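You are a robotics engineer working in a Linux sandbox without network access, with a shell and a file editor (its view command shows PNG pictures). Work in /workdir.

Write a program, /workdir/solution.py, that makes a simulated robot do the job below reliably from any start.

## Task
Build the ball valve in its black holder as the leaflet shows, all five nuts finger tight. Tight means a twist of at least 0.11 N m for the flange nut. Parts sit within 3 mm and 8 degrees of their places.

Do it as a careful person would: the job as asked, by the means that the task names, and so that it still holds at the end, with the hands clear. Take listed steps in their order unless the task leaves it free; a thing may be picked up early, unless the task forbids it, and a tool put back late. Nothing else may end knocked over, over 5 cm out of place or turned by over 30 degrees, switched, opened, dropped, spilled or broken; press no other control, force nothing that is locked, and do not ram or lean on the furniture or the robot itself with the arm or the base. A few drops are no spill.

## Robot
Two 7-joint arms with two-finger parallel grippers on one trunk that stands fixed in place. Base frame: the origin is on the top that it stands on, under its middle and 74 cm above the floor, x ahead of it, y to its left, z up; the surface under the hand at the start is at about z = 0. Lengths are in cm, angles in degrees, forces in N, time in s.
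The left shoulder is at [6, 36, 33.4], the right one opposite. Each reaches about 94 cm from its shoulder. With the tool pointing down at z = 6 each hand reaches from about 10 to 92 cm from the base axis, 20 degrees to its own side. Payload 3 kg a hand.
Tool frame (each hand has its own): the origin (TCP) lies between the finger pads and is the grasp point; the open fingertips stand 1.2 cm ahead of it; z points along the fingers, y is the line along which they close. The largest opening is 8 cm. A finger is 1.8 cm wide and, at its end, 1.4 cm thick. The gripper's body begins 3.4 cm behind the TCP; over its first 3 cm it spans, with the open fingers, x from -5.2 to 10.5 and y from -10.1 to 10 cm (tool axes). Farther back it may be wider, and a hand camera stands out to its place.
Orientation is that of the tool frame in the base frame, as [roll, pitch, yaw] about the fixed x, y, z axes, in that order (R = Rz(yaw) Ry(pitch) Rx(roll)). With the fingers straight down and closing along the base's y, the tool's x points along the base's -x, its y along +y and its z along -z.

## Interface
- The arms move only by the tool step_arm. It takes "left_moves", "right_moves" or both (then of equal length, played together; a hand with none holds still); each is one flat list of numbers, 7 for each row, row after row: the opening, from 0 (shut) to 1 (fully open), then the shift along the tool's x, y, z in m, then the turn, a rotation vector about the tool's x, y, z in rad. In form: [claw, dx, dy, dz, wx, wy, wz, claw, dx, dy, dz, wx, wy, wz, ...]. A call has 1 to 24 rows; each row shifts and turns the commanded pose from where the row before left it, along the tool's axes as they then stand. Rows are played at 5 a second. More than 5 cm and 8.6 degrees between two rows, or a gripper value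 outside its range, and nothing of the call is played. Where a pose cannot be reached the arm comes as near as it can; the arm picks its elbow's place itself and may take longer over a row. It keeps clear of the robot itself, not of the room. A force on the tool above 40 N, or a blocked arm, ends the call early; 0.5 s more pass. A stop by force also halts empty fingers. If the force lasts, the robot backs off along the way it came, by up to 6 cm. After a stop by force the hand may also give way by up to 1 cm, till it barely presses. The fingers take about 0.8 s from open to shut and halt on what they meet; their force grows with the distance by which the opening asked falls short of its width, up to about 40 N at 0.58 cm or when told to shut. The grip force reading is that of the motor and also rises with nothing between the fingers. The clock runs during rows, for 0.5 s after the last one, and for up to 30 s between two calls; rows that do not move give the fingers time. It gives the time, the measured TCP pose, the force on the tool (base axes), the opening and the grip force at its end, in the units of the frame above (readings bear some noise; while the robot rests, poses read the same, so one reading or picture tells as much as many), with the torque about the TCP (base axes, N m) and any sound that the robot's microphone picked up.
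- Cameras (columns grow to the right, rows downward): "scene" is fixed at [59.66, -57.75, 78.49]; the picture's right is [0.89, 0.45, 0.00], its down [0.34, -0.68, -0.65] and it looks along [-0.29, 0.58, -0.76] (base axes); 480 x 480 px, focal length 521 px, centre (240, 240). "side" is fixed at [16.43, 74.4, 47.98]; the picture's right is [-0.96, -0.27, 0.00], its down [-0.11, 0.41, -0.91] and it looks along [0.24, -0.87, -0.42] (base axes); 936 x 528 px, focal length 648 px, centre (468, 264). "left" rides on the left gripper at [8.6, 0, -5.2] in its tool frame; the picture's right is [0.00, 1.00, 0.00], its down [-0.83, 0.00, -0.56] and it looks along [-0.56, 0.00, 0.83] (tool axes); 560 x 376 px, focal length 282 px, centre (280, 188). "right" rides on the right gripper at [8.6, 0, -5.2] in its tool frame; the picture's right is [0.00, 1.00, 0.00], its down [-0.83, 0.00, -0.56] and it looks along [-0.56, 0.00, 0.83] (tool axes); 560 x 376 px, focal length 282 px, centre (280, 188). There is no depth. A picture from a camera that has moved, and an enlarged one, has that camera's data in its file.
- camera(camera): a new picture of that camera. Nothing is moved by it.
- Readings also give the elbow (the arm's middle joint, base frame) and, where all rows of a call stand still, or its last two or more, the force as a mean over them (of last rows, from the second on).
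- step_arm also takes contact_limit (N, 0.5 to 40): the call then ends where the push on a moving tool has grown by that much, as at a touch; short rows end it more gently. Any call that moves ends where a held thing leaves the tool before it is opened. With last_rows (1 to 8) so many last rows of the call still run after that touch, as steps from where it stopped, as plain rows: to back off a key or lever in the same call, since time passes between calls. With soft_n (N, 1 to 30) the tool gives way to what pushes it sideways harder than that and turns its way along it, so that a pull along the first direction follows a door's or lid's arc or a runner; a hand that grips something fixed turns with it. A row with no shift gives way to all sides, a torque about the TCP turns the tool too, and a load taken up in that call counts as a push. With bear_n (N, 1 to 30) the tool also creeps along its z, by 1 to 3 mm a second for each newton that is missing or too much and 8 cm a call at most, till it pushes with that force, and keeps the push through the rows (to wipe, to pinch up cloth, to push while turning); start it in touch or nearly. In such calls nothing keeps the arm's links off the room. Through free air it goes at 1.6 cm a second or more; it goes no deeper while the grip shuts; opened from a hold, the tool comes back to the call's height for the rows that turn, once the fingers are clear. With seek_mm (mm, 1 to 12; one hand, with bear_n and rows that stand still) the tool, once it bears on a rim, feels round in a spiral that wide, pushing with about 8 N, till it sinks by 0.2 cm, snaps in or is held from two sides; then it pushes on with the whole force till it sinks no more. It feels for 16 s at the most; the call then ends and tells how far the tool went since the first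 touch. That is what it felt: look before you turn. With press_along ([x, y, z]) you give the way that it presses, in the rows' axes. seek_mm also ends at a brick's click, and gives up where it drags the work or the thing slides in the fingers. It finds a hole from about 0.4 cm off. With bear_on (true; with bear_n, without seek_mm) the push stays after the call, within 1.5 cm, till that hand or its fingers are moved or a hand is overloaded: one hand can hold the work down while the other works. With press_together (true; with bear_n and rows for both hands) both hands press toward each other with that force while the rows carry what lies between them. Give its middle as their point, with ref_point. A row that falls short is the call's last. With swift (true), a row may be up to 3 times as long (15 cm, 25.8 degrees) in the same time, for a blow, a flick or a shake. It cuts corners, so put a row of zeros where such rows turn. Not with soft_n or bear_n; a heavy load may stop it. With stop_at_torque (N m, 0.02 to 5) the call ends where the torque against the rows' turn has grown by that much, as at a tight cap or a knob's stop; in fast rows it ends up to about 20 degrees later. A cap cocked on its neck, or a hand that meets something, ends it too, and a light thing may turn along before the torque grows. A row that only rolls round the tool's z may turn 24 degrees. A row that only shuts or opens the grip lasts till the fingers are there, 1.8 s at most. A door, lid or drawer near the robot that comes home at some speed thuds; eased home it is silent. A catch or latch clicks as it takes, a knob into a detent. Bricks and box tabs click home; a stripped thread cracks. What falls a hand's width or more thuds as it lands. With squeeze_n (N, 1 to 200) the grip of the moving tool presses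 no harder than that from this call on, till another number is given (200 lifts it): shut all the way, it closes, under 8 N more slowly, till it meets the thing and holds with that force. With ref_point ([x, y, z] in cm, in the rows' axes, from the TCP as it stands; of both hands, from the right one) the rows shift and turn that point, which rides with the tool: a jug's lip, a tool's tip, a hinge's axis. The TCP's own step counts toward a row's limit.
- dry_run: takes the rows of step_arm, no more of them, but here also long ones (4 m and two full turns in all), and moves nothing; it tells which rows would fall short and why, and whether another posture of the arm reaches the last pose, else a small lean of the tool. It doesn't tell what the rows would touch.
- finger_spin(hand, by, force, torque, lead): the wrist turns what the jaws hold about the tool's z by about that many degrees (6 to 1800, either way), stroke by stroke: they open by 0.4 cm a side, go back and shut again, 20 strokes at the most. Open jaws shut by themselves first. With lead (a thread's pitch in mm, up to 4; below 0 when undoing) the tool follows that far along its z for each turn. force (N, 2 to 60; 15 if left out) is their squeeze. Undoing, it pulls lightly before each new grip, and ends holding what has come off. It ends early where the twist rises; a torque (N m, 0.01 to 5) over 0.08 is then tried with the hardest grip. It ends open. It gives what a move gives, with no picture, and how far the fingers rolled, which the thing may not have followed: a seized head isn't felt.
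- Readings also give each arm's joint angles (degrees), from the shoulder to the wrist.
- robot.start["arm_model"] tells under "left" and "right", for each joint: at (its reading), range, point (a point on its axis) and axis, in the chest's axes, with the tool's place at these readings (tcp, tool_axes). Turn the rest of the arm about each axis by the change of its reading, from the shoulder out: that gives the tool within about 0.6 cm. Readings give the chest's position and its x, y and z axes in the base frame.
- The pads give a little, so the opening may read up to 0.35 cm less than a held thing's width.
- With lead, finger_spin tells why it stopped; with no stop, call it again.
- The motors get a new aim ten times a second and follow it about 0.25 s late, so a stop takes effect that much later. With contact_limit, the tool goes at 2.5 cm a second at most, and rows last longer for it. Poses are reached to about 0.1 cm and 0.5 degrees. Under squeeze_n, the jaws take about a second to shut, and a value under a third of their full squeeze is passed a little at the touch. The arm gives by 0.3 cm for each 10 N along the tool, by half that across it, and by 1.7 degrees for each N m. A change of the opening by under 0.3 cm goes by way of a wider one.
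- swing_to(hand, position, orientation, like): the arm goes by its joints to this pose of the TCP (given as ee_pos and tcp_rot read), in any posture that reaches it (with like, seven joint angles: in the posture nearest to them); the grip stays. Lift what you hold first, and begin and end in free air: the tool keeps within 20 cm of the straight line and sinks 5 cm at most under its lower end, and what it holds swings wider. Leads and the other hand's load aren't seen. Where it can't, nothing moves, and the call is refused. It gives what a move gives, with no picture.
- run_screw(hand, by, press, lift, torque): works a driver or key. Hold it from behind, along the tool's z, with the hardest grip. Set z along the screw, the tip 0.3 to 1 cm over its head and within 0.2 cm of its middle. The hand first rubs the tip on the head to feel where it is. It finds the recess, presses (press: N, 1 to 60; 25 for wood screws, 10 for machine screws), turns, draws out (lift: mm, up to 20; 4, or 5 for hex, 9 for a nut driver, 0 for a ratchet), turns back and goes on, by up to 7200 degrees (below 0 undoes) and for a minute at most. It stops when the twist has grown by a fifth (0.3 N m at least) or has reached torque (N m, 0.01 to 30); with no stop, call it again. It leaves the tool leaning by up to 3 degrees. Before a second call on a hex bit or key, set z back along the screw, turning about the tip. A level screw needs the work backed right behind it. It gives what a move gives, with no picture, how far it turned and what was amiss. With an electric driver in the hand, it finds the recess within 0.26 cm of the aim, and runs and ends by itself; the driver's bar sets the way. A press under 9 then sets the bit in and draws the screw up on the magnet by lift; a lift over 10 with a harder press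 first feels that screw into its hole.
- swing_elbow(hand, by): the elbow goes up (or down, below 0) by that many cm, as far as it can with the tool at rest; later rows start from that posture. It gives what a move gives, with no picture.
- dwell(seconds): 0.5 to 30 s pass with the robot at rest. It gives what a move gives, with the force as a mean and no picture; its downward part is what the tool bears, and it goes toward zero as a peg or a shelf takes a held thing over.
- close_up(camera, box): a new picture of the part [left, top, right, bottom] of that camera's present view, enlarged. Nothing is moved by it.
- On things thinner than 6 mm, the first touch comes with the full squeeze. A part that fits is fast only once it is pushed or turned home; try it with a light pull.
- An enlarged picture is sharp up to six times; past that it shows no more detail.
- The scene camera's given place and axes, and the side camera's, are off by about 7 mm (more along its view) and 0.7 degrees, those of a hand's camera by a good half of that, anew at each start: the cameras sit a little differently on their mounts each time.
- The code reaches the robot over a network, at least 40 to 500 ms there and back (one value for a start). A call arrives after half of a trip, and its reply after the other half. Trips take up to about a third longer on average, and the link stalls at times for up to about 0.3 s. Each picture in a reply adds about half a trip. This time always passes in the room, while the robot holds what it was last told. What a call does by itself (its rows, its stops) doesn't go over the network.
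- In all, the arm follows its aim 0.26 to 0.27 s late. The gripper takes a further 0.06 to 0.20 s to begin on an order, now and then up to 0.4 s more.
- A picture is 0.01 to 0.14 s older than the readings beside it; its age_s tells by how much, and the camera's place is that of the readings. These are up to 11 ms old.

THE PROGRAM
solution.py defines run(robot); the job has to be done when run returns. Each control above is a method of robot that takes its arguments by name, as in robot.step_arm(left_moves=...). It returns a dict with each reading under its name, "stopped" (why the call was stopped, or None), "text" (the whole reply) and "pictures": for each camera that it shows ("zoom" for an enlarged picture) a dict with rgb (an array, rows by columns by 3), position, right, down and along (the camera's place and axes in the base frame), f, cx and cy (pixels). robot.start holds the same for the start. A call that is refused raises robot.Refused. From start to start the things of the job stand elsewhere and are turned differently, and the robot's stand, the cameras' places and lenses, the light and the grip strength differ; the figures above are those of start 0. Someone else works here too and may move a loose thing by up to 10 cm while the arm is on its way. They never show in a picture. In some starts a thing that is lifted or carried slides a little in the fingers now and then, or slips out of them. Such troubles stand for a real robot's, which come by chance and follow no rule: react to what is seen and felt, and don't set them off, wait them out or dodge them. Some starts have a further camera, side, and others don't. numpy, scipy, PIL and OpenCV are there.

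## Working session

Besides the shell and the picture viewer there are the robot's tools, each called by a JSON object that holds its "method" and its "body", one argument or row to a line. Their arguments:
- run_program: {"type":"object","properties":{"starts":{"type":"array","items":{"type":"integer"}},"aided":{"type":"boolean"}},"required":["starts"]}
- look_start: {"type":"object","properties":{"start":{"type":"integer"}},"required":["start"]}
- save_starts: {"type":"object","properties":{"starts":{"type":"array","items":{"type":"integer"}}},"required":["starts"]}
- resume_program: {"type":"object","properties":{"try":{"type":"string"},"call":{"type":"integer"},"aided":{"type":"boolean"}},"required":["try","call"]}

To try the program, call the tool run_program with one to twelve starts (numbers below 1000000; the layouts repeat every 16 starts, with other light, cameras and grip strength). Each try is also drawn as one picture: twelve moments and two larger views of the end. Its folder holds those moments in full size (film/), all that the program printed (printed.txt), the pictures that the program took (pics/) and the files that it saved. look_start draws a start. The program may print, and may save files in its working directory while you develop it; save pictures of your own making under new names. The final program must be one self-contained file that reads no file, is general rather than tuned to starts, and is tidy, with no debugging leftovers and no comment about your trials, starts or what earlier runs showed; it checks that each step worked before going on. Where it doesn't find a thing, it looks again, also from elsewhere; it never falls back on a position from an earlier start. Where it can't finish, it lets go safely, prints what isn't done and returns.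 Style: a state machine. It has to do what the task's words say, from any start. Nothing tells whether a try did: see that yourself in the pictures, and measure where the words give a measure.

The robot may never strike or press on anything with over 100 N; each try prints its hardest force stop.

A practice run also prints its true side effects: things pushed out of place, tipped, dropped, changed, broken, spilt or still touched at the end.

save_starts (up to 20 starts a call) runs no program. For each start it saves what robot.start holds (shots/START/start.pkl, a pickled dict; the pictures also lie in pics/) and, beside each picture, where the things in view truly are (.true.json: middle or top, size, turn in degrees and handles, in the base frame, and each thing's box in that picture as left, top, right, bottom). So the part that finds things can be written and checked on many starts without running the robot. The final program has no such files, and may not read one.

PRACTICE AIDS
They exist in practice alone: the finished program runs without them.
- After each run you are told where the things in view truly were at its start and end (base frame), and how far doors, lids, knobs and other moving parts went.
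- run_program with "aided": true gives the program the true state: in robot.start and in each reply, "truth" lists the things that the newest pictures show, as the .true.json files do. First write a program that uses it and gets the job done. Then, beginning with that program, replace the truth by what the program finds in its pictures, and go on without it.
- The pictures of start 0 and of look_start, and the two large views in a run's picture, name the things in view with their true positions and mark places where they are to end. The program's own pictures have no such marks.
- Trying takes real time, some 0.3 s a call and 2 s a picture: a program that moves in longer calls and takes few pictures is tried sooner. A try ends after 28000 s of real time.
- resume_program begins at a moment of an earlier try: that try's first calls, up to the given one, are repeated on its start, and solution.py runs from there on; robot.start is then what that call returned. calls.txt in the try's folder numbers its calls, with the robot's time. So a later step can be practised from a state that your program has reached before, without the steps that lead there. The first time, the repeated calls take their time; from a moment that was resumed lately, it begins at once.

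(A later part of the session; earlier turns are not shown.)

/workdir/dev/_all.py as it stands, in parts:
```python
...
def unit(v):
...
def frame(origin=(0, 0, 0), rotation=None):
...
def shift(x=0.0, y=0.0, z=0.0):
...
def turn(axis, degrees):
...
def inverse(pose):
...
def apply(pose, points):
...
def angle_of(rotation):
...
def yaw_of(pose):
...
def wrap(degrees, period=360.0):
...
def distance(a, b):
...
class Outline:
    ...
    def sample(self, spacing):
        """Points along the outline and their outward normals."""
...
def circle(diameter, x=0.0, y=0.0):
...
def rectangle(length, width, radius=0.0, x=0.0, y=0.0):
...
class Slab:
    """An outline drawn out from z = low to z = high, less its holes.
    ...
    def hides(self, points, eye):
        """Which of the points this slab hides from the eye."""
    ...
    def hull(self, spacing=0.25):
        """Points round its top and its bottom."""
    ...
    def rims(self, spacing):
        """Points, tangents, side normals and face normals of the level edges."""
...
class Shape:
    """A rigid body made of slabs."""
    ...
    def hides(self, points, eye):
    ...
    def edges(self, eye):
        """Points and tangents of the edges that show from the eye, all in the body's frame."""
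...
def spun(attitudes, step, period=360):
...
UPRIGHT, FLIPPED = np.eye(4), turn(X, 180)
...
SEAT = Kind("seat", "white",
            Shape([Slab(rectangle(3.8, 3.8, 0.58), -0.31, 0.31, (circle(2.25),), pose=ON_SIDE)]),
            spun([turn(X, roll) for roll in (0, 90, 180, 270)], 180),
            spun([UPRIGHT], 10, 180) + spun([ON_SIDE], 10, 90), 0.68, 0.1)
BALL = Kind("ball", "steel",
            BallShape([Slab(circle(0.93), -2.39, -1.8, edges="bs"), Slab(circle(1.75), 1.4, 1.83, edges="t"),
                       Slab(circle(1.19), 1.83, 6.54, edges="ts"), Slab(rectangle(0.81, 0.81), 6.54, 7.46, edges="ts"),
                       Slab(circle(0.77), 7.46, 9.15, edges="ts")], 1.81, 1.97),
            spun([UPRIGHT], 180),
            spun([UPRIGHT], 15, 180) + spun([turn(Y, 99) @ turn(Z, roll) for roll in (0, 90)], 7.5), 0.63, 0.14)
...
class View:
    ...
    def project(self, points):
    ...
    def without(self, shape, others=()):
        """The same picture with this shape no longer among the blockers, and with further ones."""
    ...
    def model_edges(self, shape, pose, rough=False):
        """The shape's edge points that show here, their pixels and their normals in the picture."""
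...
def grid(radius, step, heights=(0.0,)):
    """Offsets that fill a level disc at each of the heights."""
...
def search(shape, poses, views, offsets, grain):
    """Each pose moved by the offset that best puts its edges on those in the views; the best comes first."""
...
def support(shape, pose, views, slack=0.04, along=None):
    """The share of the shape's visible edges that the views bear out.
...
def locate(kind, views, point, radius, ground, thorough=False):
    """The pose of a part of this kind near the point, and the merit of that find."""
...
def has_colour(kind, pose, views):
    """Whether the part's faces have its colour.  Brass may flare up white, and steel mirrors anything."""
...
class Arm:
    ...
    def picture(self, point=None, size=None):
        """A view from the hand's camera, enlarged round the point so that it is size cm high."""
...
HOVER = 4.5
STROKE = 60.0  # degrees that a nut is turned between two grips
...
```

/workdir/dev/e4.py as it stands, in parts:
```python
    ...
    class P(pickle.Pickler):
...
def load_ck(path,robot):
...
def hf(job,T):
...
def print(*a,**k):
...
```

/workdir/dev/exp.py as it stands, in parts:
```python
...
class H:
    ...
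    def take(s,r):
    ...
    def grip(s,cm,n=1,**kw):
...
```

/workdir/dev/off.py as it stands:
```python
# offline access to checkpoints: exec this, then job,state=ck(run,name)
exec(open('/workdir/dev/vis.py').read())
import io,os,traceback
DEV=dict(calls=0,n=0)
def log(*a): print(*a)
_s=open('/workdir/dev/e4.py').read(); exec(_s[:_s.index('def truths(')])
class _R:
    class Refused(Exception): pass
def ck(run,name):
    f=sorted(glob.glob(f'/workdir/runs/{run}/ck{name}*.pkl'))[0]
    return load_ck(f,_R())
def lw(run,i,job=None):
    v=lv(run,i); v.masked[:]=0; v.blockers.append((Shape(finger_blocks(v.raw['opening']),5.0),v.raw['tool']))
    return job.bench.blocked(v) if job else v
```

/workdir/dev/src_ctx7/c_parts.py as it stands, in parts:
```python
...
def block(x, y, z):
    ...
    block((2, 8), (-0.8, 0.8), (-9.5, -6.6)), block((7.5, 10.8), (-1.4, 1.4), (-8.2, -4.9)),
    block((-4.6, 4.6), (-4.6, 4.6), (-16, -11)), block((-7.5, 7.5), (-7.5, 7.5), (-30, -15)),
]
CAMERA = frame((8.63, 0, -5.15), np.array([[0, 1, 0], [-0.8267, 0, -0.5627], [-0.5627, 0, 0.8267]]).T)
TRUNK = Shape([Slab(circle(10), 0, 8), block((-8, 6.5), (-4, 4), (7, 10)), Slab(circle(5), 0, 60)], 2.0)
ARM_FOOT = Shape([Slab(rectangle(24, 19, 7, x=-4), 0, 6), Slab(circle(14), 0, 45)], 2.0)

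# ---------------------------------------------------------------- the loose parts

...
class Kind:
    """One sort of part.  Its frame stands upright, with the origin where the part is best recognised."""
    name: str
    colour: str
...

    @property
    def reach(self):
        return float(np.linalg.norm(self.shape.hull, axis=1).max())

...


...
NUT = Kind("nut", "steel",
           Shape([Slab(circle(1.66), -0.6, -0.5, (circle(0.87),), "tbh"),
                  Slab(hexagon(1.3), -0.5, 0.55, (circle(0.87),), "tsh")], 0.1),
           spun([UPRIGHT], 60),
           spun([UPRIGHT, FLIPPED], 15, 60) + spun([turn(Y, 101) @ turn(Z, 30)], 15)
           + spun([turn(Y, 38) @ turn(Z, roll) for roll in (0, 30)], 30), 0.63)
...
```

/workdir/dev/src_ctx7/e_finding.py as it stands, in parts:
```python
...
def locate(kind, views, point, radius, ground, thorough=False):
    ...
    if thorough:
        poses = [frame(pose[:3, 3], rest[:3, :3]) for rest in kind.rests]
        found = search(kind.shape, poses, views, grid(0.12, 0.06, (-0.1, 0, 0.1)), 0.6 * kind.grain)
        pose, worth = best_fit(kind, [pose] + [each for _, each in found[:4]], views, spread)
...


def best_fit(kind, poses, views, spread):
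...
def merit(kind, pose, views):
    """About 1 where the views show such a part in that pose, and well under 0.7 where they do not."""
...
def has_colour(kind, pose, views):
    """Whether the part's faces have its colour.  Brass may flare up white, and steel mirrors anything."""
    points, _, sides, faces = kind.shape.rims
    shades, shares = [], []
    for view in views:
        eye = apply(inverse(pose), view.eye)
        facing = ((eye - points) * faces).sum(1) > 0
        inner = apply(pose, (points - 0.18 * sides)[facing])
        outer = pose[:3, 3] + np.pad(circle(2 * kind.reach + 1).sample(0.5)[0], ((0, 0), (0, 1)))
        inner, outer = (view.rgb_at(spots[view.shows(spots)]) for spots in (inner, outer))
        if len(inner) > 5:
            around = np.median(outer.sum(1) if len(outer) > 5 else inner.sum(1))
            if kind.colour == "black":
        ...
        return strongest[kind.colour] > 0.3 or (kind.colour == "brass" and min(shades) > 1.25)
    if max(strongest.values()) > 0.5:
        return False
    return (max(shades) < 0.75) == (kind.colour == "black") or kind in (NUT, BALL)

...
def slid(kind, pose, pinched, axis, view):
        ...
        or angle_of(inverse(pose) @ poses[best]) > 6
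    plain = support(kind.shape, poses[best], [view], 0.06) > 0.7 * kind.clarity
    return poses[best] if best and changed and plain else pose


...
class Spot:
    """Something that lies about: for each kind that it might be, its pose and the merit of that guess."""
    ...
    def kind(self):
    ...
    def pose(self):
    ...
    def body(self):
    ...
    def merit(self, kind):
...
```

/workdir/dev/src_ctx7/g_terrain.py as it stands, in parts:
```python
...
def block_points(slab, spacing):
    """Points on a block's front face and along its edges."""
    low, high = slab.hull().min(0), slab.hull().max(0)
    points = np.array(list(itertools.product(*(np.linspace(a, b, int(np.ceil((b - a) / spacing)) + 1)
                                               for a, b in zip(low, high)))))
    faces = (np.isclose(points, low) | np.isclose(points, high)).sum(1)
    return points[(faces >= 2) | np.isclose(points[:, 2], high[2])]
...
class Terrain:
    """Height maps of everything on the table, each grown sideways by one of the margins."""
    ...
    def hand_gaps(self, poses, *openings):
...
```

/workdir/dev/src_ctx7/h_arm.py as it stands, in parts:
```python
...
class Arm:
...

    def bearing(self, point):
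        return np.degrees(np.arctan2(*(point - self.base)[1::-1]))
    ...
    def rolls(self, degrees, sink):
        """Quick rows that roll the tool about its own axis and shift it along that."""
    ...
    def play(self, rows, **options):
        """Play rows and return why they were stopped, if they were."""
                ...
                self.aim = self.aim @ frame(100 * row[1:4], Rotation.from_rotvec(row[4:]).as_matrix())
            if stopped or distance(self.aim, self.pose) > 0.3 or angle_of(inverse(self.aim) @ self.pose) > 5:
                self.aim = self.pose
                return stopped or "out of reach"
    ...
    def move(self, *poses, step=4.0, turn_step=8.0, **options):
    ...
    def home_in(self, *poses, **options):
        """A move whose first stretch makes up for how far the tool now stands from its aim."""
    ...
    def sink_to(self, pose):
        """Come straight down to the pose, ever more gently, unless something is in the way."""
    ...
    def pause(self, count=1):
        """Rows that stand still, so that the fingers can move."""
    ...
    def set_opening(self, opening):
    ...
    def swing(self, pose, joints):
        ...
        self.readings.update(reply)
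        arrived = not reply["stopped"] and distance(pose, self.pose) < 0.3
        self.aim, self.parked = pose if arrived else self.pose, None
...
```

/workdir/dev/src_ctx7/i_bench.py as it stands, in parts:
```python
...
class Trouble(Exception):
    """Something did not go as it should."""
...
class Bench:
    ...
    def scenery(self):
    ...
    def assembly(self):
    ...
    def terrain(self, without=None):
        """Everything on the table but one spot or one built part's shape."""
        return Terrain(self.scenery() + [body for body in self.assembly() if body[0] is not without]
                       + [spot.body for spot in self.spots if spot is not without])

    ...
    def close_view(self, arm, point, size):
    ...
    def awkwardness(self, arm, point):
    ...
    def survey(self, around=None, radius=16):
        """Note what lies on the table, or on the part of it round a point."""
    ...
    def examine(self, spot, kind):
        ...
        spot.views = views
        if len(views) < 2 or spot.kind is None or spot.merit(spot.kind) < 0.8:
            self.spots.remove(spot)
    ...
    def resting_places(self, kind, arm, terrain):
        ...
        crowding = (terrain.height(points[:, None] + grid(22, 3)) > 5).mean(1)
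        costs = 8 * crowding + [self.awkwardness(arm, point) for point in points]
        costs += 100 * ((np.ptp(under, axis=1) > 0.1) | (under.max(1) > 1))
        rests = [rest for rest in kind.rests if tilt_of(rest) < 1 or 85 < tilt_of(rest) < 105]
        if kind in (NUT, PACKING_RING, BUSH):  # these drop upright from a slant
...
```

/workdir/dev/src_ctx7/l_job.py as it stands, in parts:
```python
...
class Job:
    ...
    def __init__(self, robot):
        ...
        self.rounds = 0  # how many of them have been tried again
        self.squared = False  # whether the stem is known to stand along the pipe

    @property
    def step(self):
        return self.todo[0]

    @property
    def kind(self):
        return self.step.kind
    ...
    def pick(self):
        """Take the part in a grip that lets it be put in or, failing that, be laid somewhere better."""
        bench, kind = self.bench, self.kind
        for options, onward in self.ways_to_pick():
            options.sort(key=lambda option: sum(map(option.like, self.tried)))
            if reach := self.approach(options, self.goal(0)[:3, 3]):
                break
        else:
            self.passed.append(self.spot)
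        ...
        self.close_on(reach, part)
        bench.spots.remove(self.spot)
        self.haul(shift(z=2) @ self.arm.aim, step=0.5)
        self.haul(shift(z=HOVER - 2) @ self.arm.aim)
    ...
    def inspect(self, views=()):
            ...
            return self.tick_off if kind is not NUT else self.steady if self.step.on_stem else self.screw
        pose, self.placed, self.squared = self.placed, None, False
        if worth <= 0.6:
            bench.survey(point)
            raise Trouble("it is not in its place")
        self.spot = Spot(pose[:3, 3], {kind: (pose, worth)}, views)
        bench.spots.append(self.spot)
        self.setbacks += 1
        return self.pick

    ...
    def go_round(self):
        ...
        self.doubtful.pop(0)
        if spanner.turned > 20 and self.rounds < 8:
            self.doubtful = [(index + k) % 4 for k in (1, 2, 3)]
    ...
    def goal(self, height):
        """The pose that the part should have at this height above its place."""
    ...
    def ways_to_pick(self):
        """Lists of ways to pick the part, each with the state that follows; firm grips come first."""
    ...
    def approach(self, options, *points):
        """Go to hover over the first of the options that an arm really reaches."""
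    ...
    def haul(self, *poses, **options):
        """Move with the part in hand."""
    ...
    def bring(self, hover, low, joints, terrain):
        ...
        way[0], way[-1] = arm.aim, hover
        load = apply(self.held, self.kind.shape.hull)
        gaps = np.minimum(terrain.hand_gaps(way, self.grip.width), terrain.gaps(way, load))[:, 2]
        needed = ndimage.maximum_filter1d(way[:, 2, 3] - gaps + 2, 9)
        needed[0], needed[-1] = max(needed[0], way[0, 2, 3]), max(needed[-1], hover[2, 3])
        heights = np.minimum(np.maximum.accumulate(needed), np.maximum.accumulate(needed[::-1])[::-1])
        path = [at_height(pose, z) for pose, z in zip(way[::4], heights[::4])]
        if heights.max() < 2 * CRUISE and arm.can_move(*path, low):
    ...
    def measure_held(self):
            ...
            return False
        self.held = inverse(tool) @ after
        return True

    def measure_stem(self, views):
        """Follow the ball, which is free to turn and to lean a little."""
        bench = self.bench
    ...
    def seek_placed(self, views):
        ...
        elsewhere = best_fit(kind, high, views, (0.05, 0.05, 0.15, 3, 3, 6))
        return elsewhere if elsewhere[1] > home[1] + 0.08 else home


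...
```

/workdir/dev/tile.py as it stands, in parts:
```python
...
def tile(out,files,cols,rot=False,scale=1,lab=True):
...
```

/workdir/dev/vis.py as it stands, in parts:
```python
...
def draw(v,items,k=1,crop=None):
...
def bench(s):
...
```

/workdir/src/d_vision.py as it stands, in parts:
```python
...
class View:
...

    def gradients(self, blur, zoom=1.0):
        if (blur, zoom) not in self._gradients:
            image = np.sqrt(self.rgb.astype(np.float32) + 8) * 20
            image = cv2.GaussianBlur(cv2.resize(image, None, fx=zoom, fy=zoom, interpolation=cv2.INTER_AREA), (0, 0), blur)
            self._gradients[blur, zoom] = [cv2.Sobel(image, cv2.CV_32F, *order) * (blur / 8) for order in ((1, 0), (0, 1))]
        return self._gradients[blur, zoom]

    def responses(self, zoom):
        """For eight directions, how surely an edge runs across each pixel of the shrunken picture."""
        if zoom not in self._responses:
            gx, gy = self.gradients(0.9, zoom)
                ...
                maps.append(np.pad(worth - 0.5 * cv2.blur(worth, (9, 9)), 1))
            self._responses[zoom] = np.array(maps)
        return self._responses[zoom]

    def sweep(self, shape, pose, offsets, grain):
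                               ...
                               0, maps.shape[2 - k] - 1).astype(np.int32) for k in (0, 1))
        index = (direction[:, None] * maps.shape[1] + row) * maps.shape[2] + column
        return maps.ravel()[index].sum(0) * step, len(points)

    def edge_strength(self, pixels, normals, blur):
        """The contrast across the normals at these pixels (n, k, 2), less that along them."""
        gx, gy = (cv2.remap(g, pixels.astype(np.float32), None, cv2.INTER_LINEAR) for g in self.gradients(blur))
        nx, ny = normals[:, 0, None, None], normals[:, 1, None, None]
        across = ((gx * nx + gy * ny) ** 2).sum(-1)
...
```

```bash
cd /workdir && export OMP_NUM_THREADS=1 && python3 - <<'E'
from dev.sub import sub
f='src/e_finding.py'
sub(f,'''    points, _, sides, faces = kind.shape.rims
    shades, shares = [], []
    for view in views:
        eye = apply(inverse(pose), view.eye)
        facing = ((eye - points) * faces).sum(1) > 0
        inner = apply(pose, (points - 0.18 * sides)[facing])
''','''    points, _, sides, faces = kind.shape.rims
    skin, normals = points - 0.18 * sides, faces
    if kind is SEAT:  # it is mostly seen edge-on
        skin, normals = np.vstack([skin, points - 0.25 * faces]), np.vstack([faces, sides])
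    shades, shares = [], []
    for view in views:
        eye = apply(inverse(pose), view.eye)
        facing = (unit(eye - skin) * normals).sum(1) > 0.3 * (kind is SEAT)
        inner = apply(pose, skin[facing & ~kind.shape.hides(skin, eye) if kind is SEAT else facing])
''')
sub(f,'''    if max(strongest.values()) > 0.5:
        return False
''','''    tints = [max(share.values()) for share in shares]
    if (np.mean(tints) if kind.colour == "white" else max(tints)) > 0.5:
        return False
''')
E
python3 dev/insp.py seat 019_start1 019_start8 019_start11 019_start12;  python3 dev/insp.py packin 017_start4 2>&1 | tail -3
```

```text
019_start1 [37, 38] h 0.59 tilt 2 merit 1.13 sup 1.13 col 1 | empty: h 0.03 merit 0.43 col 0
019_start1 [37, 38, 39] h 0.05 tilt 1 merit 0.86 sup 0.86 col 1 | empty: h 0.03 merit 0.41 col 0
019_start1 [46, 47] h 0.03 tilt 0 merit 1.25 sup 1.25 col 1
019_start1 [46, 47, 48] h -0.07 tilt 1 merit 1.26 sup 1.26 col 1
019_start8 [38, 39] h 0.80 tilt 0 merit 1.16 sup 1.16 col 1 | empty: h 0.03 merit 0.39 col 0
019_start8 [38, 39, 40] h -0.00 tilt 1 merit 1.07 sup 1.07 col 1 | empty: h 0.02 merit 0.37 col 0
019_start8 [47, 48] h 0.02 tilt 0 merit 1.08 sup 1.08 col 1
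019_start8 [47, 48, 49] h -0.08 tilt 0 merit 1.09 sup 1.09 col 1
019_start8 [47, 48, 49, 50] h 0.04 tilt 1 merit 0.89 sup 0.89 col 1
019_start11 [70, 71] h 0.02 tilt 1 merit 1.09 sup 1.09 col 1 | empty: h 0.03 merit 0.43 col 0
019_start11 [70, 71, 72] h -0.03 tilt 1 merit 1.06 sup 1.06 col 1 | empty: h 0.03 merit 0.40 col 0
019_start11 [78, 79] h 0.00 tilt 1 merit 1.22 sup 1.22 col 1
019_start11 [78, 79, 80] h -0.06 tilt 1 merit 1.22 sup 1.22 col 1
019_start12 [40, 41] h 0.02 tilt 0 merit 1.06 sup 1.06 col 1 | empty: h 0.02 merit 0.36 col 0
019_start12 [40, 41, 42] h -0.06 tilt 1 merit 0.99 sup 0.99 col 1 | empty: h 0.02 merit 0.35 col 0
019_start12 [40, 41, 42, 43] h -0.04 tilt 1 merit 0.94 sup 0.94 col 1 | empty: h 0.04 merit 0.33 col 0
019_start12 [40, 41, 42, 43, 44] h -0.04 tilt 1 merit 0.96 sup 0.96 col 1 | empty: h 0.01 merit 0.28 col 0
017_start4 [161, 162, 163] h -0.06 tilt 0 merit 0.78 sup 0.78 col 1
017_start4 [161, 162, 163, 164] h -0.08 tilt 0 merit 0.80 sup 0.80 col 1
017_start4 [161, 162, 163, 164, 165] h -0.07 tilt 0 merit 0.79 sup 0.80 col 1
```

```bash
cd /workdir && grep -E "examine (ball)" runs/019_start11/log.txt | cut -c1-220 | head -12
```

```text
[84 149s]   examine ball False [30, 31, 32] [-25.74  17.22   1.84] yaw -104.8 tilt 100.6 {'ball': 0.75, 'nut': 0.65} | 
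[90 181s]   examine ball False [33, 34, 35] [-25.75  17.27   1.8 ] yaw -99.7 tilt 99.9 {'ball': 0.76, 'nut': 0.62} | 
[255 596s]   examine ball False [93, 94, 95] [-25.75  17.22   1.82] yaw -177.9 tilt 99.6 {'ball': 0.77, 'nut': 0.59} | 
[261 636s]   examine ball False [96, 97, 98] [-25.75  17.26   1.76] yaw -178.2 tilt 99.2 {'ball': 0.76, 'nut': 0.66} | 
[265 670s]   examine ball False [99, 100] [13.32 10.84  0.6 ] yaw -13.7 tilt 82.1 {'ball': 0.43, 'nut': 0.73, 'packin': 0.5} | 
[335 855s]   examine ball False [131, 132] [  5.95 -28.48   1.2 ] yaw 90.0 tilt 0.0 {'ball': 0.44} | 
[341 884s]   examine ball False [133, 134, 135] [-25.73  17.23   1.72] yaw 179.6 tilt 99.5 {'ball': 0.75, 'nut': 0.68} | 
[347 920s]   examine ball False [136, 137, 138] [-25.74  17.17   1.8 ] yaw -177.8 tilt 99.5 {'ball': 0.79, 'nut': 0.64} | 
[381 1032s]   examine ball False [151, 152, 153] [-25.94  18.38   1.2 ] yaw 90.0 tilt 0.0 {'ball': 0.68, 'nut': 0.64, 'packin': 0.5} | 
[421 1158s]   examine ball False [169, 170, 171] [-25.73  17.22   1.67] yaw -129.6 tilt 99.0 {'ball': 0.71, 'thrust': 0.3, 'nut': 0.68} | 
[459 1259s]   examine ball False [188, 189] [34.59 15.08  0.6 ] yaw 114.0 tilt 0.0 {'nut': 0.94} | nut [34.5 15.2  0.6] y147 t0
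[497 1371s]   examine ball False [205, 206, 207] [-25.71  17.21   1.78] yaw -178.1 tilt 99.5 {'ball': 0.78, 'nut': 0.68} | 
```

```bash
cd /workdir && export OMP_NUM_THREADS=1 && python3 - <<'E'
exec(open('/workdir/dev/off.py').read())
j,_=ck('019_start11','0160'); b=j.bench; ims=[]
for ids in ([30,31,32],[93,94,95]):
    V=[lw('019_start11',i,j) for i in ids]
    p=apply(b.holder,[-25.75,17.22,1.8]); P,w=locate(BALL,V,p,1.5,b.ground,True)
    print(hf(j,P),w,[round(support(BALL.shape,P,[v])/BALL.clarity,2) for v in V],has_colour(BALL,P,V), P[:3,0])
    for v in V:
        c=v.project(apply(P,[0,0,3.4])).astype(int); im=draw(v,[(BALL.shape,P)] if ids[0]>50 else [],1.0); ims.append(im[::-1,::-1])
print([t for t in V[0].raw['truth'] if 'ball' in t['name']])
tile('v/a.png',ims,3)
E
```

```text
[-25.74  17.22   1.84] yaw -105.0 tilt 100.6 0.7514667210088547 [0.67, 0.79, 0.76] True [-0.184  0.05  -0.982]
[-25.75  17.21   1.82] yaw -177.8 tilt 99.6 0.7689164652678939 [0.61, 0.84, 0.83] True [-0.038  0.996 -0.079]
[{'name': 'valve ball', 'centre': [56.6, 31.8, 1.2], 'size': [3.0, 3.6, 11.6], 'yaw': 83.0, 'tilt': 99, 'foot_top_z': [-2.0, 4.5]}, {'name': 'ball valve housing', 'centre': [36.0, 6.0, 5.0], 'size': [11.8, 5.6, 7.5], 'yaw': -90.0, 'tilt': 0, 'foot_top_z': [1.2, 8.7]}]
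```

View /workdir/v/a.png

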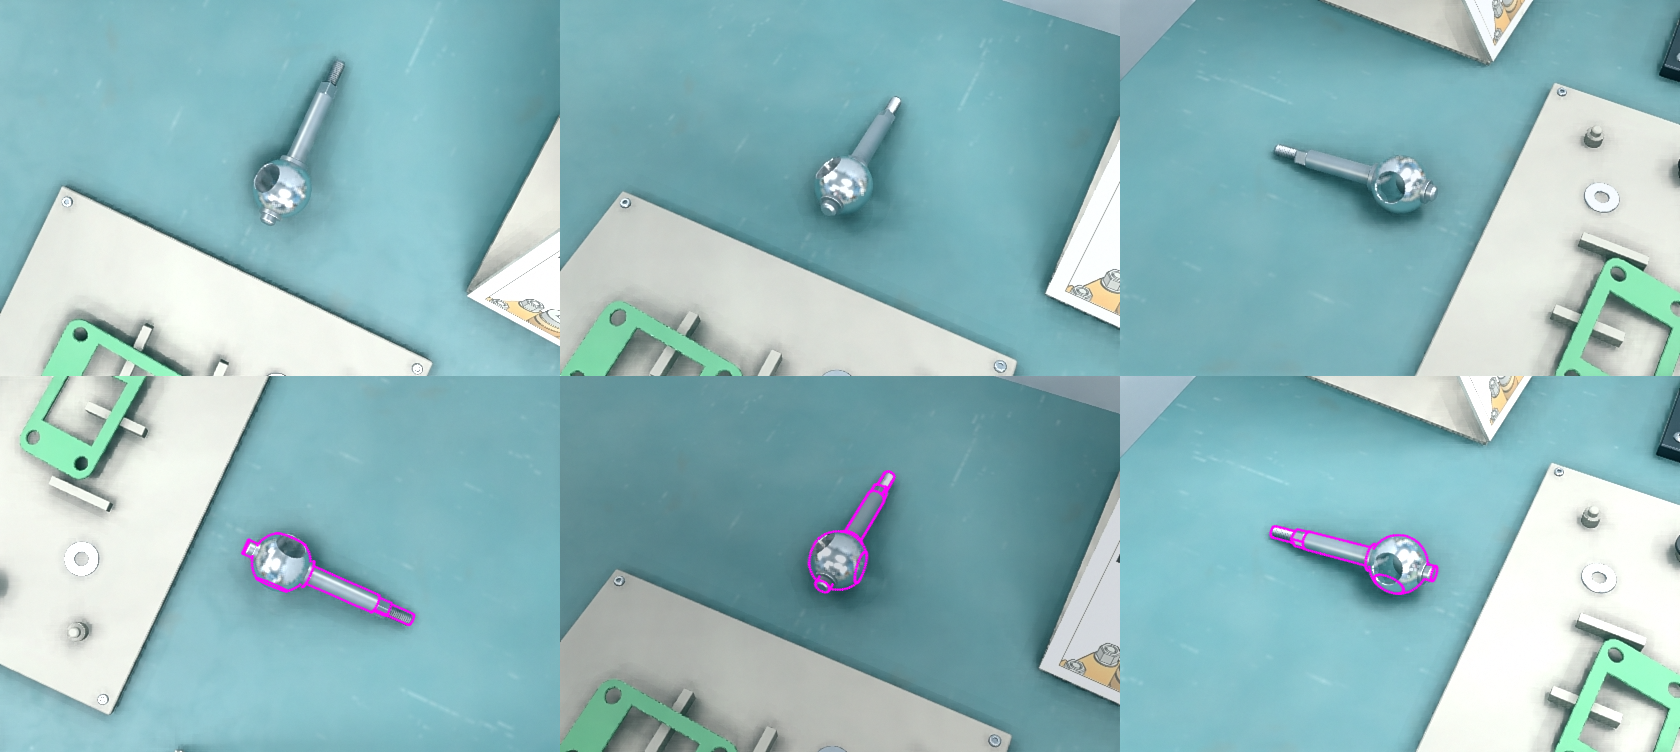

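```bash
cd /workdir && export OMP_NUM_THREADS=1 && python3 - <<'E'
from dev.sub import sub
f='src/e_finding.py'
sub(f,'''        poses = [frame(pose[:3, 3], rest[:3, :3]) for rest in kind.rests]
''','''        poses = [frame(pose[:3, 3], rest[:3, :3]) for rest in kind.rests] + [pose @ roll for roll in spun([UPRIGHT], 10, 180)]
''')
f='src/d_vision.py'
sub(f,'''    def gradients(self, blur, zoom=1.0):
        if (blur, zoom) not in self._gradients:
            image = np.sqrt(self.rgb.astype(np.float32) + 8) * 20
            image = cv2.GaussianBlur(cv2.resize(image, None, fx=zoom, fy=zoom, interpolation=cv2.INTER_AREA), (0, 0), blur)
            self._gradients[blur, zoom] = [cv2.Sobel(image, cv2.CV_32F, *order) * (blur / 8) for order in ((1, 0), (0, 1))]
        return self._gradients[blur, zoom]

    def responses(self, zoom):
        """For eight directions, how surely an edge runs across each pixel of the shrunken picture."""
''','''    def gradients(self, blur, zoom=1.0):
        image = np.sqrt(self.rgb.astype(np.float32) + 8) * 20
        image = cv2.GaussianBlur(cv2.resize(image, None, fx=zoom, fy=zoom, interpolation=cv2.INTER_AREA), (0, 0), blur)
        return [cv2.Sobel(image, cv2.CV_32F, *order) * (blur / 8) for order in ((1, 0), (0, 1))]

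    def responses(self, zoom):
        """For eight directions, how surely (in per cent) an edge runs across each pixel of the shrunken picture."""
''')
sub(f,'''            self._responses[zoom] = np.array(maps)
''','''            self._responses[zoom] = np.round(100 * np.array(maps)).astype(np.int8)
''')
sub(f,'''        return maps.ravel()[index].sum(0) * step, len(points)
''','''        return maps.take(index).sum(0, dtype=np.int16) * (step / 100), len(points)
''')
sub(f,'''        gx, gy = (cv2.remap(g, pixels.astype(np.float32), None, cv2.INTER_LINEAR) for g in self.gradients(blur))
''','''        if blur not in self._gradients:
            self._gradients[blur] = self.gradients(blur)
        gx, gy = (cv2.remap(g, pixels.astype(np.float32), None, cv2.INTER_LINEAR) for g in self._gradients[blur])
''')
sub(f,'''        index = (direction[:, None] * maps.shape[1] + row) * maps.shape[2] + column
''','''        index = (direction[:, None].astype(np.int32) * maps.shape[1] + row) * maps.shape[2] + column
''')
E
python3 - <<'E'
exec(open('/workdir/dev/off.py').read())
j,_=ck('019_start11','0160'); b=j.bench; ims=[]
for ids in ([30,31,32],[93,94,95],[33,34],[133,134],[169,170,171]):
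    V=[lw('019_start11',i,j) for i in ids]; t=time.time()
    p=apply(b.holder,[-25.75,17.22,1.8]); P,w=locate(BALL,V,p,1.5,b.ground,True)
    print(hf(j,P),w,[round(support(BALL.shape,P,[v])/BALL.clarity,2) for v in V],has_colour(BALL,P,V), P[:3,0],time.time()-t)
E
cat dev/t3.py | head -30
```

```text
[-25.75  17.21   1.85] yaw 170.9 tilt 100.6 0.876411294699311 [0.86, 0.85, 0.88] True [0.117 0.736 0.666] 1.9947328567504883
[-25.76  17.2    1.84] yaw 171.8 tilt 99.9 0.8883157673309006 [0.75, 0.95, 0.93] True [0.104 0.725 0.681] 1.6527886390686035
[-25.75  17.25   1.76] yaw 172.3 tilt 99.6 0.9480407892898793 [0.87, 1.01] True [0.1   0.74  0.665] 1.145524501800537
[-25.71  17.28   1.69] yaw 172.0 tilt 99.9 0.9089016729334637 [0.86, 0.94] True [0.104 0.742 0.662] 1.1136438846588135
[-25.75  17.21   1.74] yaw 171.7 tilt 99.9 0.849186554076443 [0.75, 0.8, 0.97] True [0.107 0.737 0.667] 1.7164387702941895
exec(open('/workdir/dev/exset.py').read())
n=0;t0=time.time()
for run,ii,kind,V,point,t,b in cases(sys.argv[1:]):
    if t is None or NAMES.get(t['name'],t['name'])!=kind.name: continue
    for k in sorted({2,len(V)}):
        t1=time.time(); T,w=locate(kind,V[:k],point,1.5,b.ground,True); T=settled(kind,T,V[:k],b.ground); e,ey,et=judge(kind,T,t); n+=1
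        bad=np.abs(e).max()>.16 or abs(ey)>4 or et>4 or w<.95
        if bad: print(run,ii[:k],kind.name,'%.2f'%w,e.round(2),'yaw %.0f tilt %.0f'%(ey,et),'%.1fs'%(time.time()-t1),[round(angle_between(v.eye-point,Z)) for v in V[:k]])
print(n,time.time()-t0)
```

```bash
cd /workdir && export OMP_NUM_THREADS=1 && cat > dev/heldset.py <<'E'
exec(open('/workdir/dev/off.py').read())
import collections
R=collections.defaultdict(list)
for run in sys.argv[1:]:
    for f in sorted(glob.glob(f'/workdir/runs/{run}/ck*_carry.pkl')+glob.glob(f'/workdir/runs/{run}/ck*_insert.pkl')):
        try: j,_=load_ck(f,_R())
        except Exception as e: print(run,e); break
        v=lw(run,DEV['n'],j); K=j.kind; P=v.raw['tool']@j.held
        n=len(v.model_edges(K.shape,P)[0])
        R[K.name].append('%s:%d %.2f/%d'%(run[-2:].strip('t'),DEV['n'],support(K.shape,P,[v],.06)/K.clarity,n))
for k,r in R.items(): print(k,' '.join(r))
E
python3 dev/heldset.py 019_start1 019_start8 019_start11 019_start12 017_start4 2>&1 | tail -20
```

```text
seat 1:34 1.14/116 1:35 1.14/111 1:43 0.99/128 1:44 1.02/128 8:36 0.72/199 8:37 0.98/128 8:44 0.99/128 8:45 1.05/128 11:68 1.18/140 11:69 1.05/140 11:76 1.10/143 11:77 1.21/143 12:37 1.15/153 12:38 1.22/155 12:53 1.21/144 12:54 1.07/150 12:64 1.32/163 12:65 1.23/165 4:38 1.20/102 4:39 1.23/102 4:47 1.14/102 4:48 1.22/102
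ball 1:52 0.60/156 1:53 1.15/156 8:54 0.93/189 8:55 1.16/187 4:58 1.06/184 4:59 1.17/183
thrust washer 1:59 0.54/152 1:60 0.78/152 8:61 1.03/145 8:62 0.53/145 4:66 0.34/144 4:67 0.64/144
gasket 1:67 1.00/264 1:68 0.81/260 8:69 0.85/266 8:70 0.22/254 4:75 0.81/267 4:76 0.78/256
bonnet 1:75 0.90/263 1:79 1.08/306 1:80 1.21/306 4:83 0.70/307 4:84 0.72/307
nut 1:91 0.80/108 1:92 1.23/108 4:92 1.07/114 4:93 0.86/112 4:107 1.25/140 4:108 1.24/140 4:122 0.95/106 4:123 1.03/106 4:138 0.85/145 4:139 0.96/145 4:197 1.11/141 4:198 1.14/141
packing ring 4:155 0.98/132 4:156 0.94/132
gland bush 4:169 1.02/212 4:170 0.50/212
lever 4:178 0.93/258 4:179 1.08/257
steel washer 4:188 0.44/140 4:189 0.74/140
```

```bash
cd /workdir && export OMP_NUM_THREADS=1 && cat > src/k_nuts.py <<'E'
# ---------------------------------------------------------------- turning nuts

THREAD_PITCH = 0.125
SNUG = 0.1  # the twist, in N m, that ends the quick strokes
TIGHT = 0.17  # the twist that a nut is left with
TIGHT_ENOUGH = 0.12  # what has to do where the fingers keep slipping on the hexagon
PLAY = 7.0  # degrees that the hand rolls on a nut that does not turn till it bears the twist


class Spanner:
    """A hand that stands round a nut and turns it.  Rolls count clockwise as seen from above."""

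    def __init__(self, bench, reach, nut):
        self.bench, self.arm, self.reach, self.nut = bench, reach.arm, reach, nut
        self.needed = TIGHT
        self.given = 0.0  # degrees that the nut has turned under the hardest grip

    @property
    def height(self):
        """Of the nut above its place."""
        return max(self.nut[2, 3] - self.reach.part[2, 3], 0.0)

    def tool(self, roll):
        axis = self.reach.part[:3, 3]
        return shift(z=self.height) @ frame(axis) @ turn(Z, -roll) @ frame(-axis) @ self.reach.tool

    def fasten(self):
        """Run the nut down, tighten it till it has borne the twist twice running, and draw back."""
        self.arm.sink_to(self.tool(-STROKE / 2))
        tries, borne = 3 * (self.height < 0.3), 0  # slow strokes to come, and those that met the twist
        for _ in range(45):
            self.measure()
            if not tries:
                tries = 3 if self.spin(STROKE, 1.1, stop_at_torque=SNUG) else int(self.height < 0.3)
            elif not self.tighten():
                tries, borne = tries - 1, 0
            elif self.height > 0.45:  # jammed on the way down
                self.spin(-STROKE, 0)
                tries = 0
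            elif (borne := borne + 1) == 2:
                self.measure()
                self.arm.move(shift(z=HOVER) @ self.arm.aim)
                return
        raise Trouble("it does not get tight")

    def spin(self, stroke, claw, **options):
        """One turn in quick strokes; says whether they were stopped."""
        arm, rows = self.arm, []
        if angle_of(inverse(arm.pose) @ self.tool(-stroke / 2)) > 3 or distance(arm.pose, self.tool(0)) > 0.04:
            arm.home_in(self.tool(-stroke / 2))
        for opening, degrees, sink in ((claw, stroke, THREAD_PITCH * stroke / 360), (self.reach.opening, -stroke, 0)) * 6:
            arm.claw = opening
            rows += arm.pause() + arm.rolls(degrees, sink)
        stopped = arm.play(rows, **options)
        if stopped:
            arm.set_opening(self.reach.opening)
        return bool(stopped)

    def tighten(self):
        """One slow stroke with the hardest grip, set square on the flats.  Says whether the nut bore the twist."""
        arm = self.arm
        square = yaw_of(self.tool(0) @ inverse(self.reach.grip.tool)) - yaw_of(self.nut)
        arm.home_in(self.tool(wrap(square + 4, 60) - 6))
        start, arm.claw = arm.pose, 0
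        stopped = arm.play(arm.pause(2) + arm.rolls(2.5, 0) * 8, stop_at_torque=self.needed) or ""
        rolled, opening = angle_of(inverse(start) @ arm.pose), arm.opening
        arm.set_opening(self.reach.opening)
        if "torque" not in stopped and opening > self.reach.grip.width + 0.04:  # the corners have forced the fingers apart
            self.needed = max(self.needed - 0.015, TIGHT_ENOUGH)
        else:
            self.given += max(rolled - PLAY, 0)
        return "torque" in stopped and opening > 1

    def measure(self):
        """Follow the nut's height and the turn of its hexagon; the stem may hide it at some rolls."""
        poses = [shift(z=self.height) @ self.reach.part @ turn(Z, yaw) for yaw in range(0, 60, 10)]
        for roll in (None, -STROKE / 2, STROKE / 2, 0):
            if roll is not None:
                self.arm.home_in(self.tool(roll))
            view = self.bench.close_view(self.arm, self.nut[:3, 3], 4.2).without(NUT.shape)
            found = search(NUT.shape, poses, [view], grid(0, 1, np.arange(-0.25, 0.16, 0.04)), 0.05)[:2]
            nut, worth = best_fit(NUT, [pose for _, pose in found], [view], (0.03, 0.03, 0.1, 0.5, 0.5, 8))
            if worth > 0.8:
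                self.nut = nut
                return
        raise Trouble("it is no longer to be seen")
E
python3 - <<'E'
from dev.sub import sub
f='src/h_arm.py'
s=open('/workdir/'+f).read(); a=s.index('    @property\n    def torque'); b=s.index('    def bearing'); open('/workdir/'+f,'w').write(s[:a]+s[b:])
sub(f,'''            if stopped or distance(self.aim, self.pose) > 0.3 or angle_of(inverse(self.aim) @ self.pose) > 5:
''','''            astray = distance(self.aim, self.pose) > 0.8 or angle_of(inverse(self.aim) @ self.pose) > 5
            if stopped or astray or "out of reach" in reply["text"]:
''')
sub(f,'''distance(pose, self.pose) < 0.3''','''distance(pose, self.pose) < 0.6''')
f='src/c_parts.py'
sub(f,'''ARM_FOOT = Shape([Slab(rectangle(24, 19, 7, x=-4), 0, 6), Slab(circle(14), 0, 45)], 2.0)
''','''ARM_FOOT = Shape([Slab(rectangle(24, 19, 7, x=-4), 0, 6), Slab(circle(14), 0, 45)], 2.0)
TRUNK_BERTH, ARM_BERTH = (Shape([Slab(circle(width), 0, 45)], 2.0) for width in (7.2, 20.4))  # the robot keeps out of these
''')
sub(f,'''    block((-4.6, 4.6), (-4.6, 4.6), (-16, -11)), block((-7.5, 7.5), (-7.5, 7.5), (-30, -15)),
''','''    Slab(circle(9.6), -16, -11, edges=""), Slab(circle(15), -30, -15, edges=""),
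''')
f='src/g_terrain.py'
sub(f,'''    """Points on a block's front face and along its edges."""
    low, high = slab.hull().min(0), slab.hull().max(0)
    points = np.array(list(itertools.product(*(np.linspace(a, b, int(np.ceil((b - a) / spacing)) + 1)
                                               for a, b in zip(low, high)))))
''','''    """Points on a block's front face and along its edges, or all round a cylinder."""
    if slab.outline.radius:
        heights = np.linspace(slab.low, slab.high, 4)
        return np.array([[*xy, z] for xy in slab.outline.sample(spacing)[0] for z in heights])
    low, high = slab.hull().min(0), slab.hull().max(0)
    points = np.array(list(itertools.product(*(np.linspace(a, b, int(np.ceil((b - a) / spacing)) + 1)
                                               for a, b in zip(low, high)))))
''')
f='src/i_bench.py'
sub(f,'''        return Terrain(self.scenery() + [body for body in self.assembly() if body[0] is not without]
''','''        berths = [(TRUNK_BERTH, np.eye(4))] + [(ARM_BERTH, frame(arm.base)) for arm in self.arms]
        return Terrain(self.scenery() + berths + [body for body in self.assembly() if body[0] is not without]
''')
sub(f,'''spot.merit(spot.kind) < 0.8:''','''spot.merit(spot.kind) < (0.8 if spot.kind.reach < 4 else 0.74):''')
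sub(f,'''        costs = 8 * crowding + [self.awkwardness(arm, point) for point in points]
''','''        costs = 8 * crowding + [self.awkwardness(arm, point) for point in points]
        costs += 0.1 * np.maximum(np.linalg.norm(points - arm.base, axis=1) - 60, 0)
''')
f='src/e_finding.py'
sub(f,'''    plain = support(kind.shape, poses[best], [view], 0.06) > 0.7 * kind.clarity
    return poses[best] if best and changed and plain else pose
''','''    now, before = (support(kind.shape, each, [view], 0.06) / kind.clarity for each in (poses[best], poses[0]))
    return poses[best] if best and changed and now > np.clip(1.8 * before, 0.42, 0.7) else pose
''')
f='src/l_job.py'
sub(f,'''        if spanner.turned > 20 and self.rounds < 8:''','''        if spanner.given > 7 and self.rounds < 8:''')
sub(f,'''        bench, kind = self.bench, self.kind
        for options, onward in self.ways_to_pick():
            options.sort(key=lambda option: sum(map(option.like, self.tried)))
            if reach := self.approach(options, self.goal(0)[:3, 3]):
                break
''','''        bench, kind, refused = self.bench, self.kind, []
        for options, onward in self.ways_to_pick():
            options = [option for option in options if not any(map(option.like, refused))]
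            options.sort(key=lambda option: sum(map(option.like, self.tried)))
            if reach := self.approach(options, self.goal(0)[:3, 3]):
                break
            refused += options
''')
sub(f,'''        bench.spots.remove(self.spot)
        self.haul(shift(z=2)''','''        bench.spots, self.placed = [spot for spot in bench.spots if spot is not self.spot], None
        self.haul(shift(z=2)''')
sub(f,'''        pose, self.placed, self.squared = self.placed, None, False
        if worth <= 0.6:
            bench.survey(point)
            raise Trouble("it is not in its place")
        self.spot = Spot(pose[:3, 3], {kind: (pose, worth)}, views)
        bench.spots.append(self.spot)
        self.setbacks += 1
''','''        self.squared = False
        if worth <= 0.6:
            self.placed = None
            bench.survey(point)
            raise Trouble("it is not in its place")
        self.spot = Spot(self.placed[:3, 3], {kind: (self.placed, worth)}, views)
        self.setbacks += 1
''')
sub(f,'''        load = apply(self.held, self.kind.shape.hull)
        gaps = np.minimum(terrain.hand_gaps(way, self.grip.width), terrain.gaps(way, load))[:, 2]
        needed = ndimage.maximum_filter1d(way[:, 2, 3] - gaps + 2, 9)
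        needed[0], needed[-1] = max(needed[0], way[0, 2, 3]), max(needed[-1], hover[2, 3])
        heights = np.minimum(np.maximum.accumulate(needed), np.maximum.accumulate(needed[::-1])[::-1])
''','''        load = apply(self.held, np.vstack([self.kind.shape.hull, self.kind.shape.rims[0]]))
        gaps = np.minimum(terrain.hand_gaps(way, self.grip.width), terrain.gaps(way, load))[:, 2]
        needed = ndimage.maximum_filter1d(way[:, 2, 3] - gaps + 2, 9)
        needed[0], needed[-1] = max(needed[0], way[0, 2, 3]), max(needed[-1], hover[2, 3])
        heights = np.maximum.accumulate(needed)
''')
sub(f,'''        self.held = inverse(tool) @ after
        return True
''','''        self.held = inverse(tool) @ after
        if support(kind.shape, after, [view], 0.06) < 0.7 * kind.clarity:
            raise Trouble("it has shifted in the fingers")
        return True
''')
sub(f,'''        return elsewhere if elsewhere[1] > home[1] + 0.08 else home
''','''        best = elsewhere if elsewhere[1] > home[1] + 0.08 else home
        if best[1] < 0.75 and len(views) > 2:
            askew = [goal @ frame(kind.focus) @ turn(axis, tilt) @ shift(*-np.array(kind.focus))
                     for tilt in (7, 14, 21, 28) for axis in circle(2).sample(0.8)[1] @ np.eye(2, 3)]
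            offsets = grid(0.4, 0.2, np.arange(0.2, self.step.entry + 1, 0.2))
            found = [pose for _, pose in search(kind.shape, askew, views, offsets, 1.5 * kind.grain)[:4]]
            tipped = best_fit(kind, found, views, (0.2, 0.2, 0.2, 5, 5, 6))
            best = tipped if tipped[1] > max(best[1] + 0.15, 0.75) else best
        return best
''')
E
python3 dev/insp.py gasket 019_start8 019_start1; python3 dev/insp.py packin 017_start4 | tail -3;  python3 dev/insp.py thrust 019_start8 019_start1
```

```text
019_start8 [75, 76] h -0.02 tilt 1 merit 0.49 sup 0.49 col 1
019_start8 [75, 76, 77] h 1.24 tilt 16 merit 0.99 sup 0.99 col 1
019_start8 [75, 76, 77, 78] h 1.24 tilt 16 merit 1.00 sup 1.00 col 1
019_start8 [75, 76, 77, 78, 79] h 1.25 tilt 16 merit 0.96 sup 0.96 col 1
019_start1 [69, 70] h 0.01 tilt 1 merit 1.10 sup 1.10 col 1
017_start4 [161, 162, 163] h -0.06 tilt 0 merit 0.78 sup 0.78 col 1
017_start4 [161, 162, 163, 164] h -0.08 tilt 0 merit 0.80 sup 0.80 col 1
017_start4 [161, 162, 163, 164, 165] h -0.07 tilt 0 merit 0.79 sup 0.80 col 1
019_start8 [64, 65] h 0.03 tilt 0 merit 0.92 sup 0.92 col 1
019_start1 [62, 63] h -0.01 tilt 0 merit 0.95 sup 0.95 col 1
```

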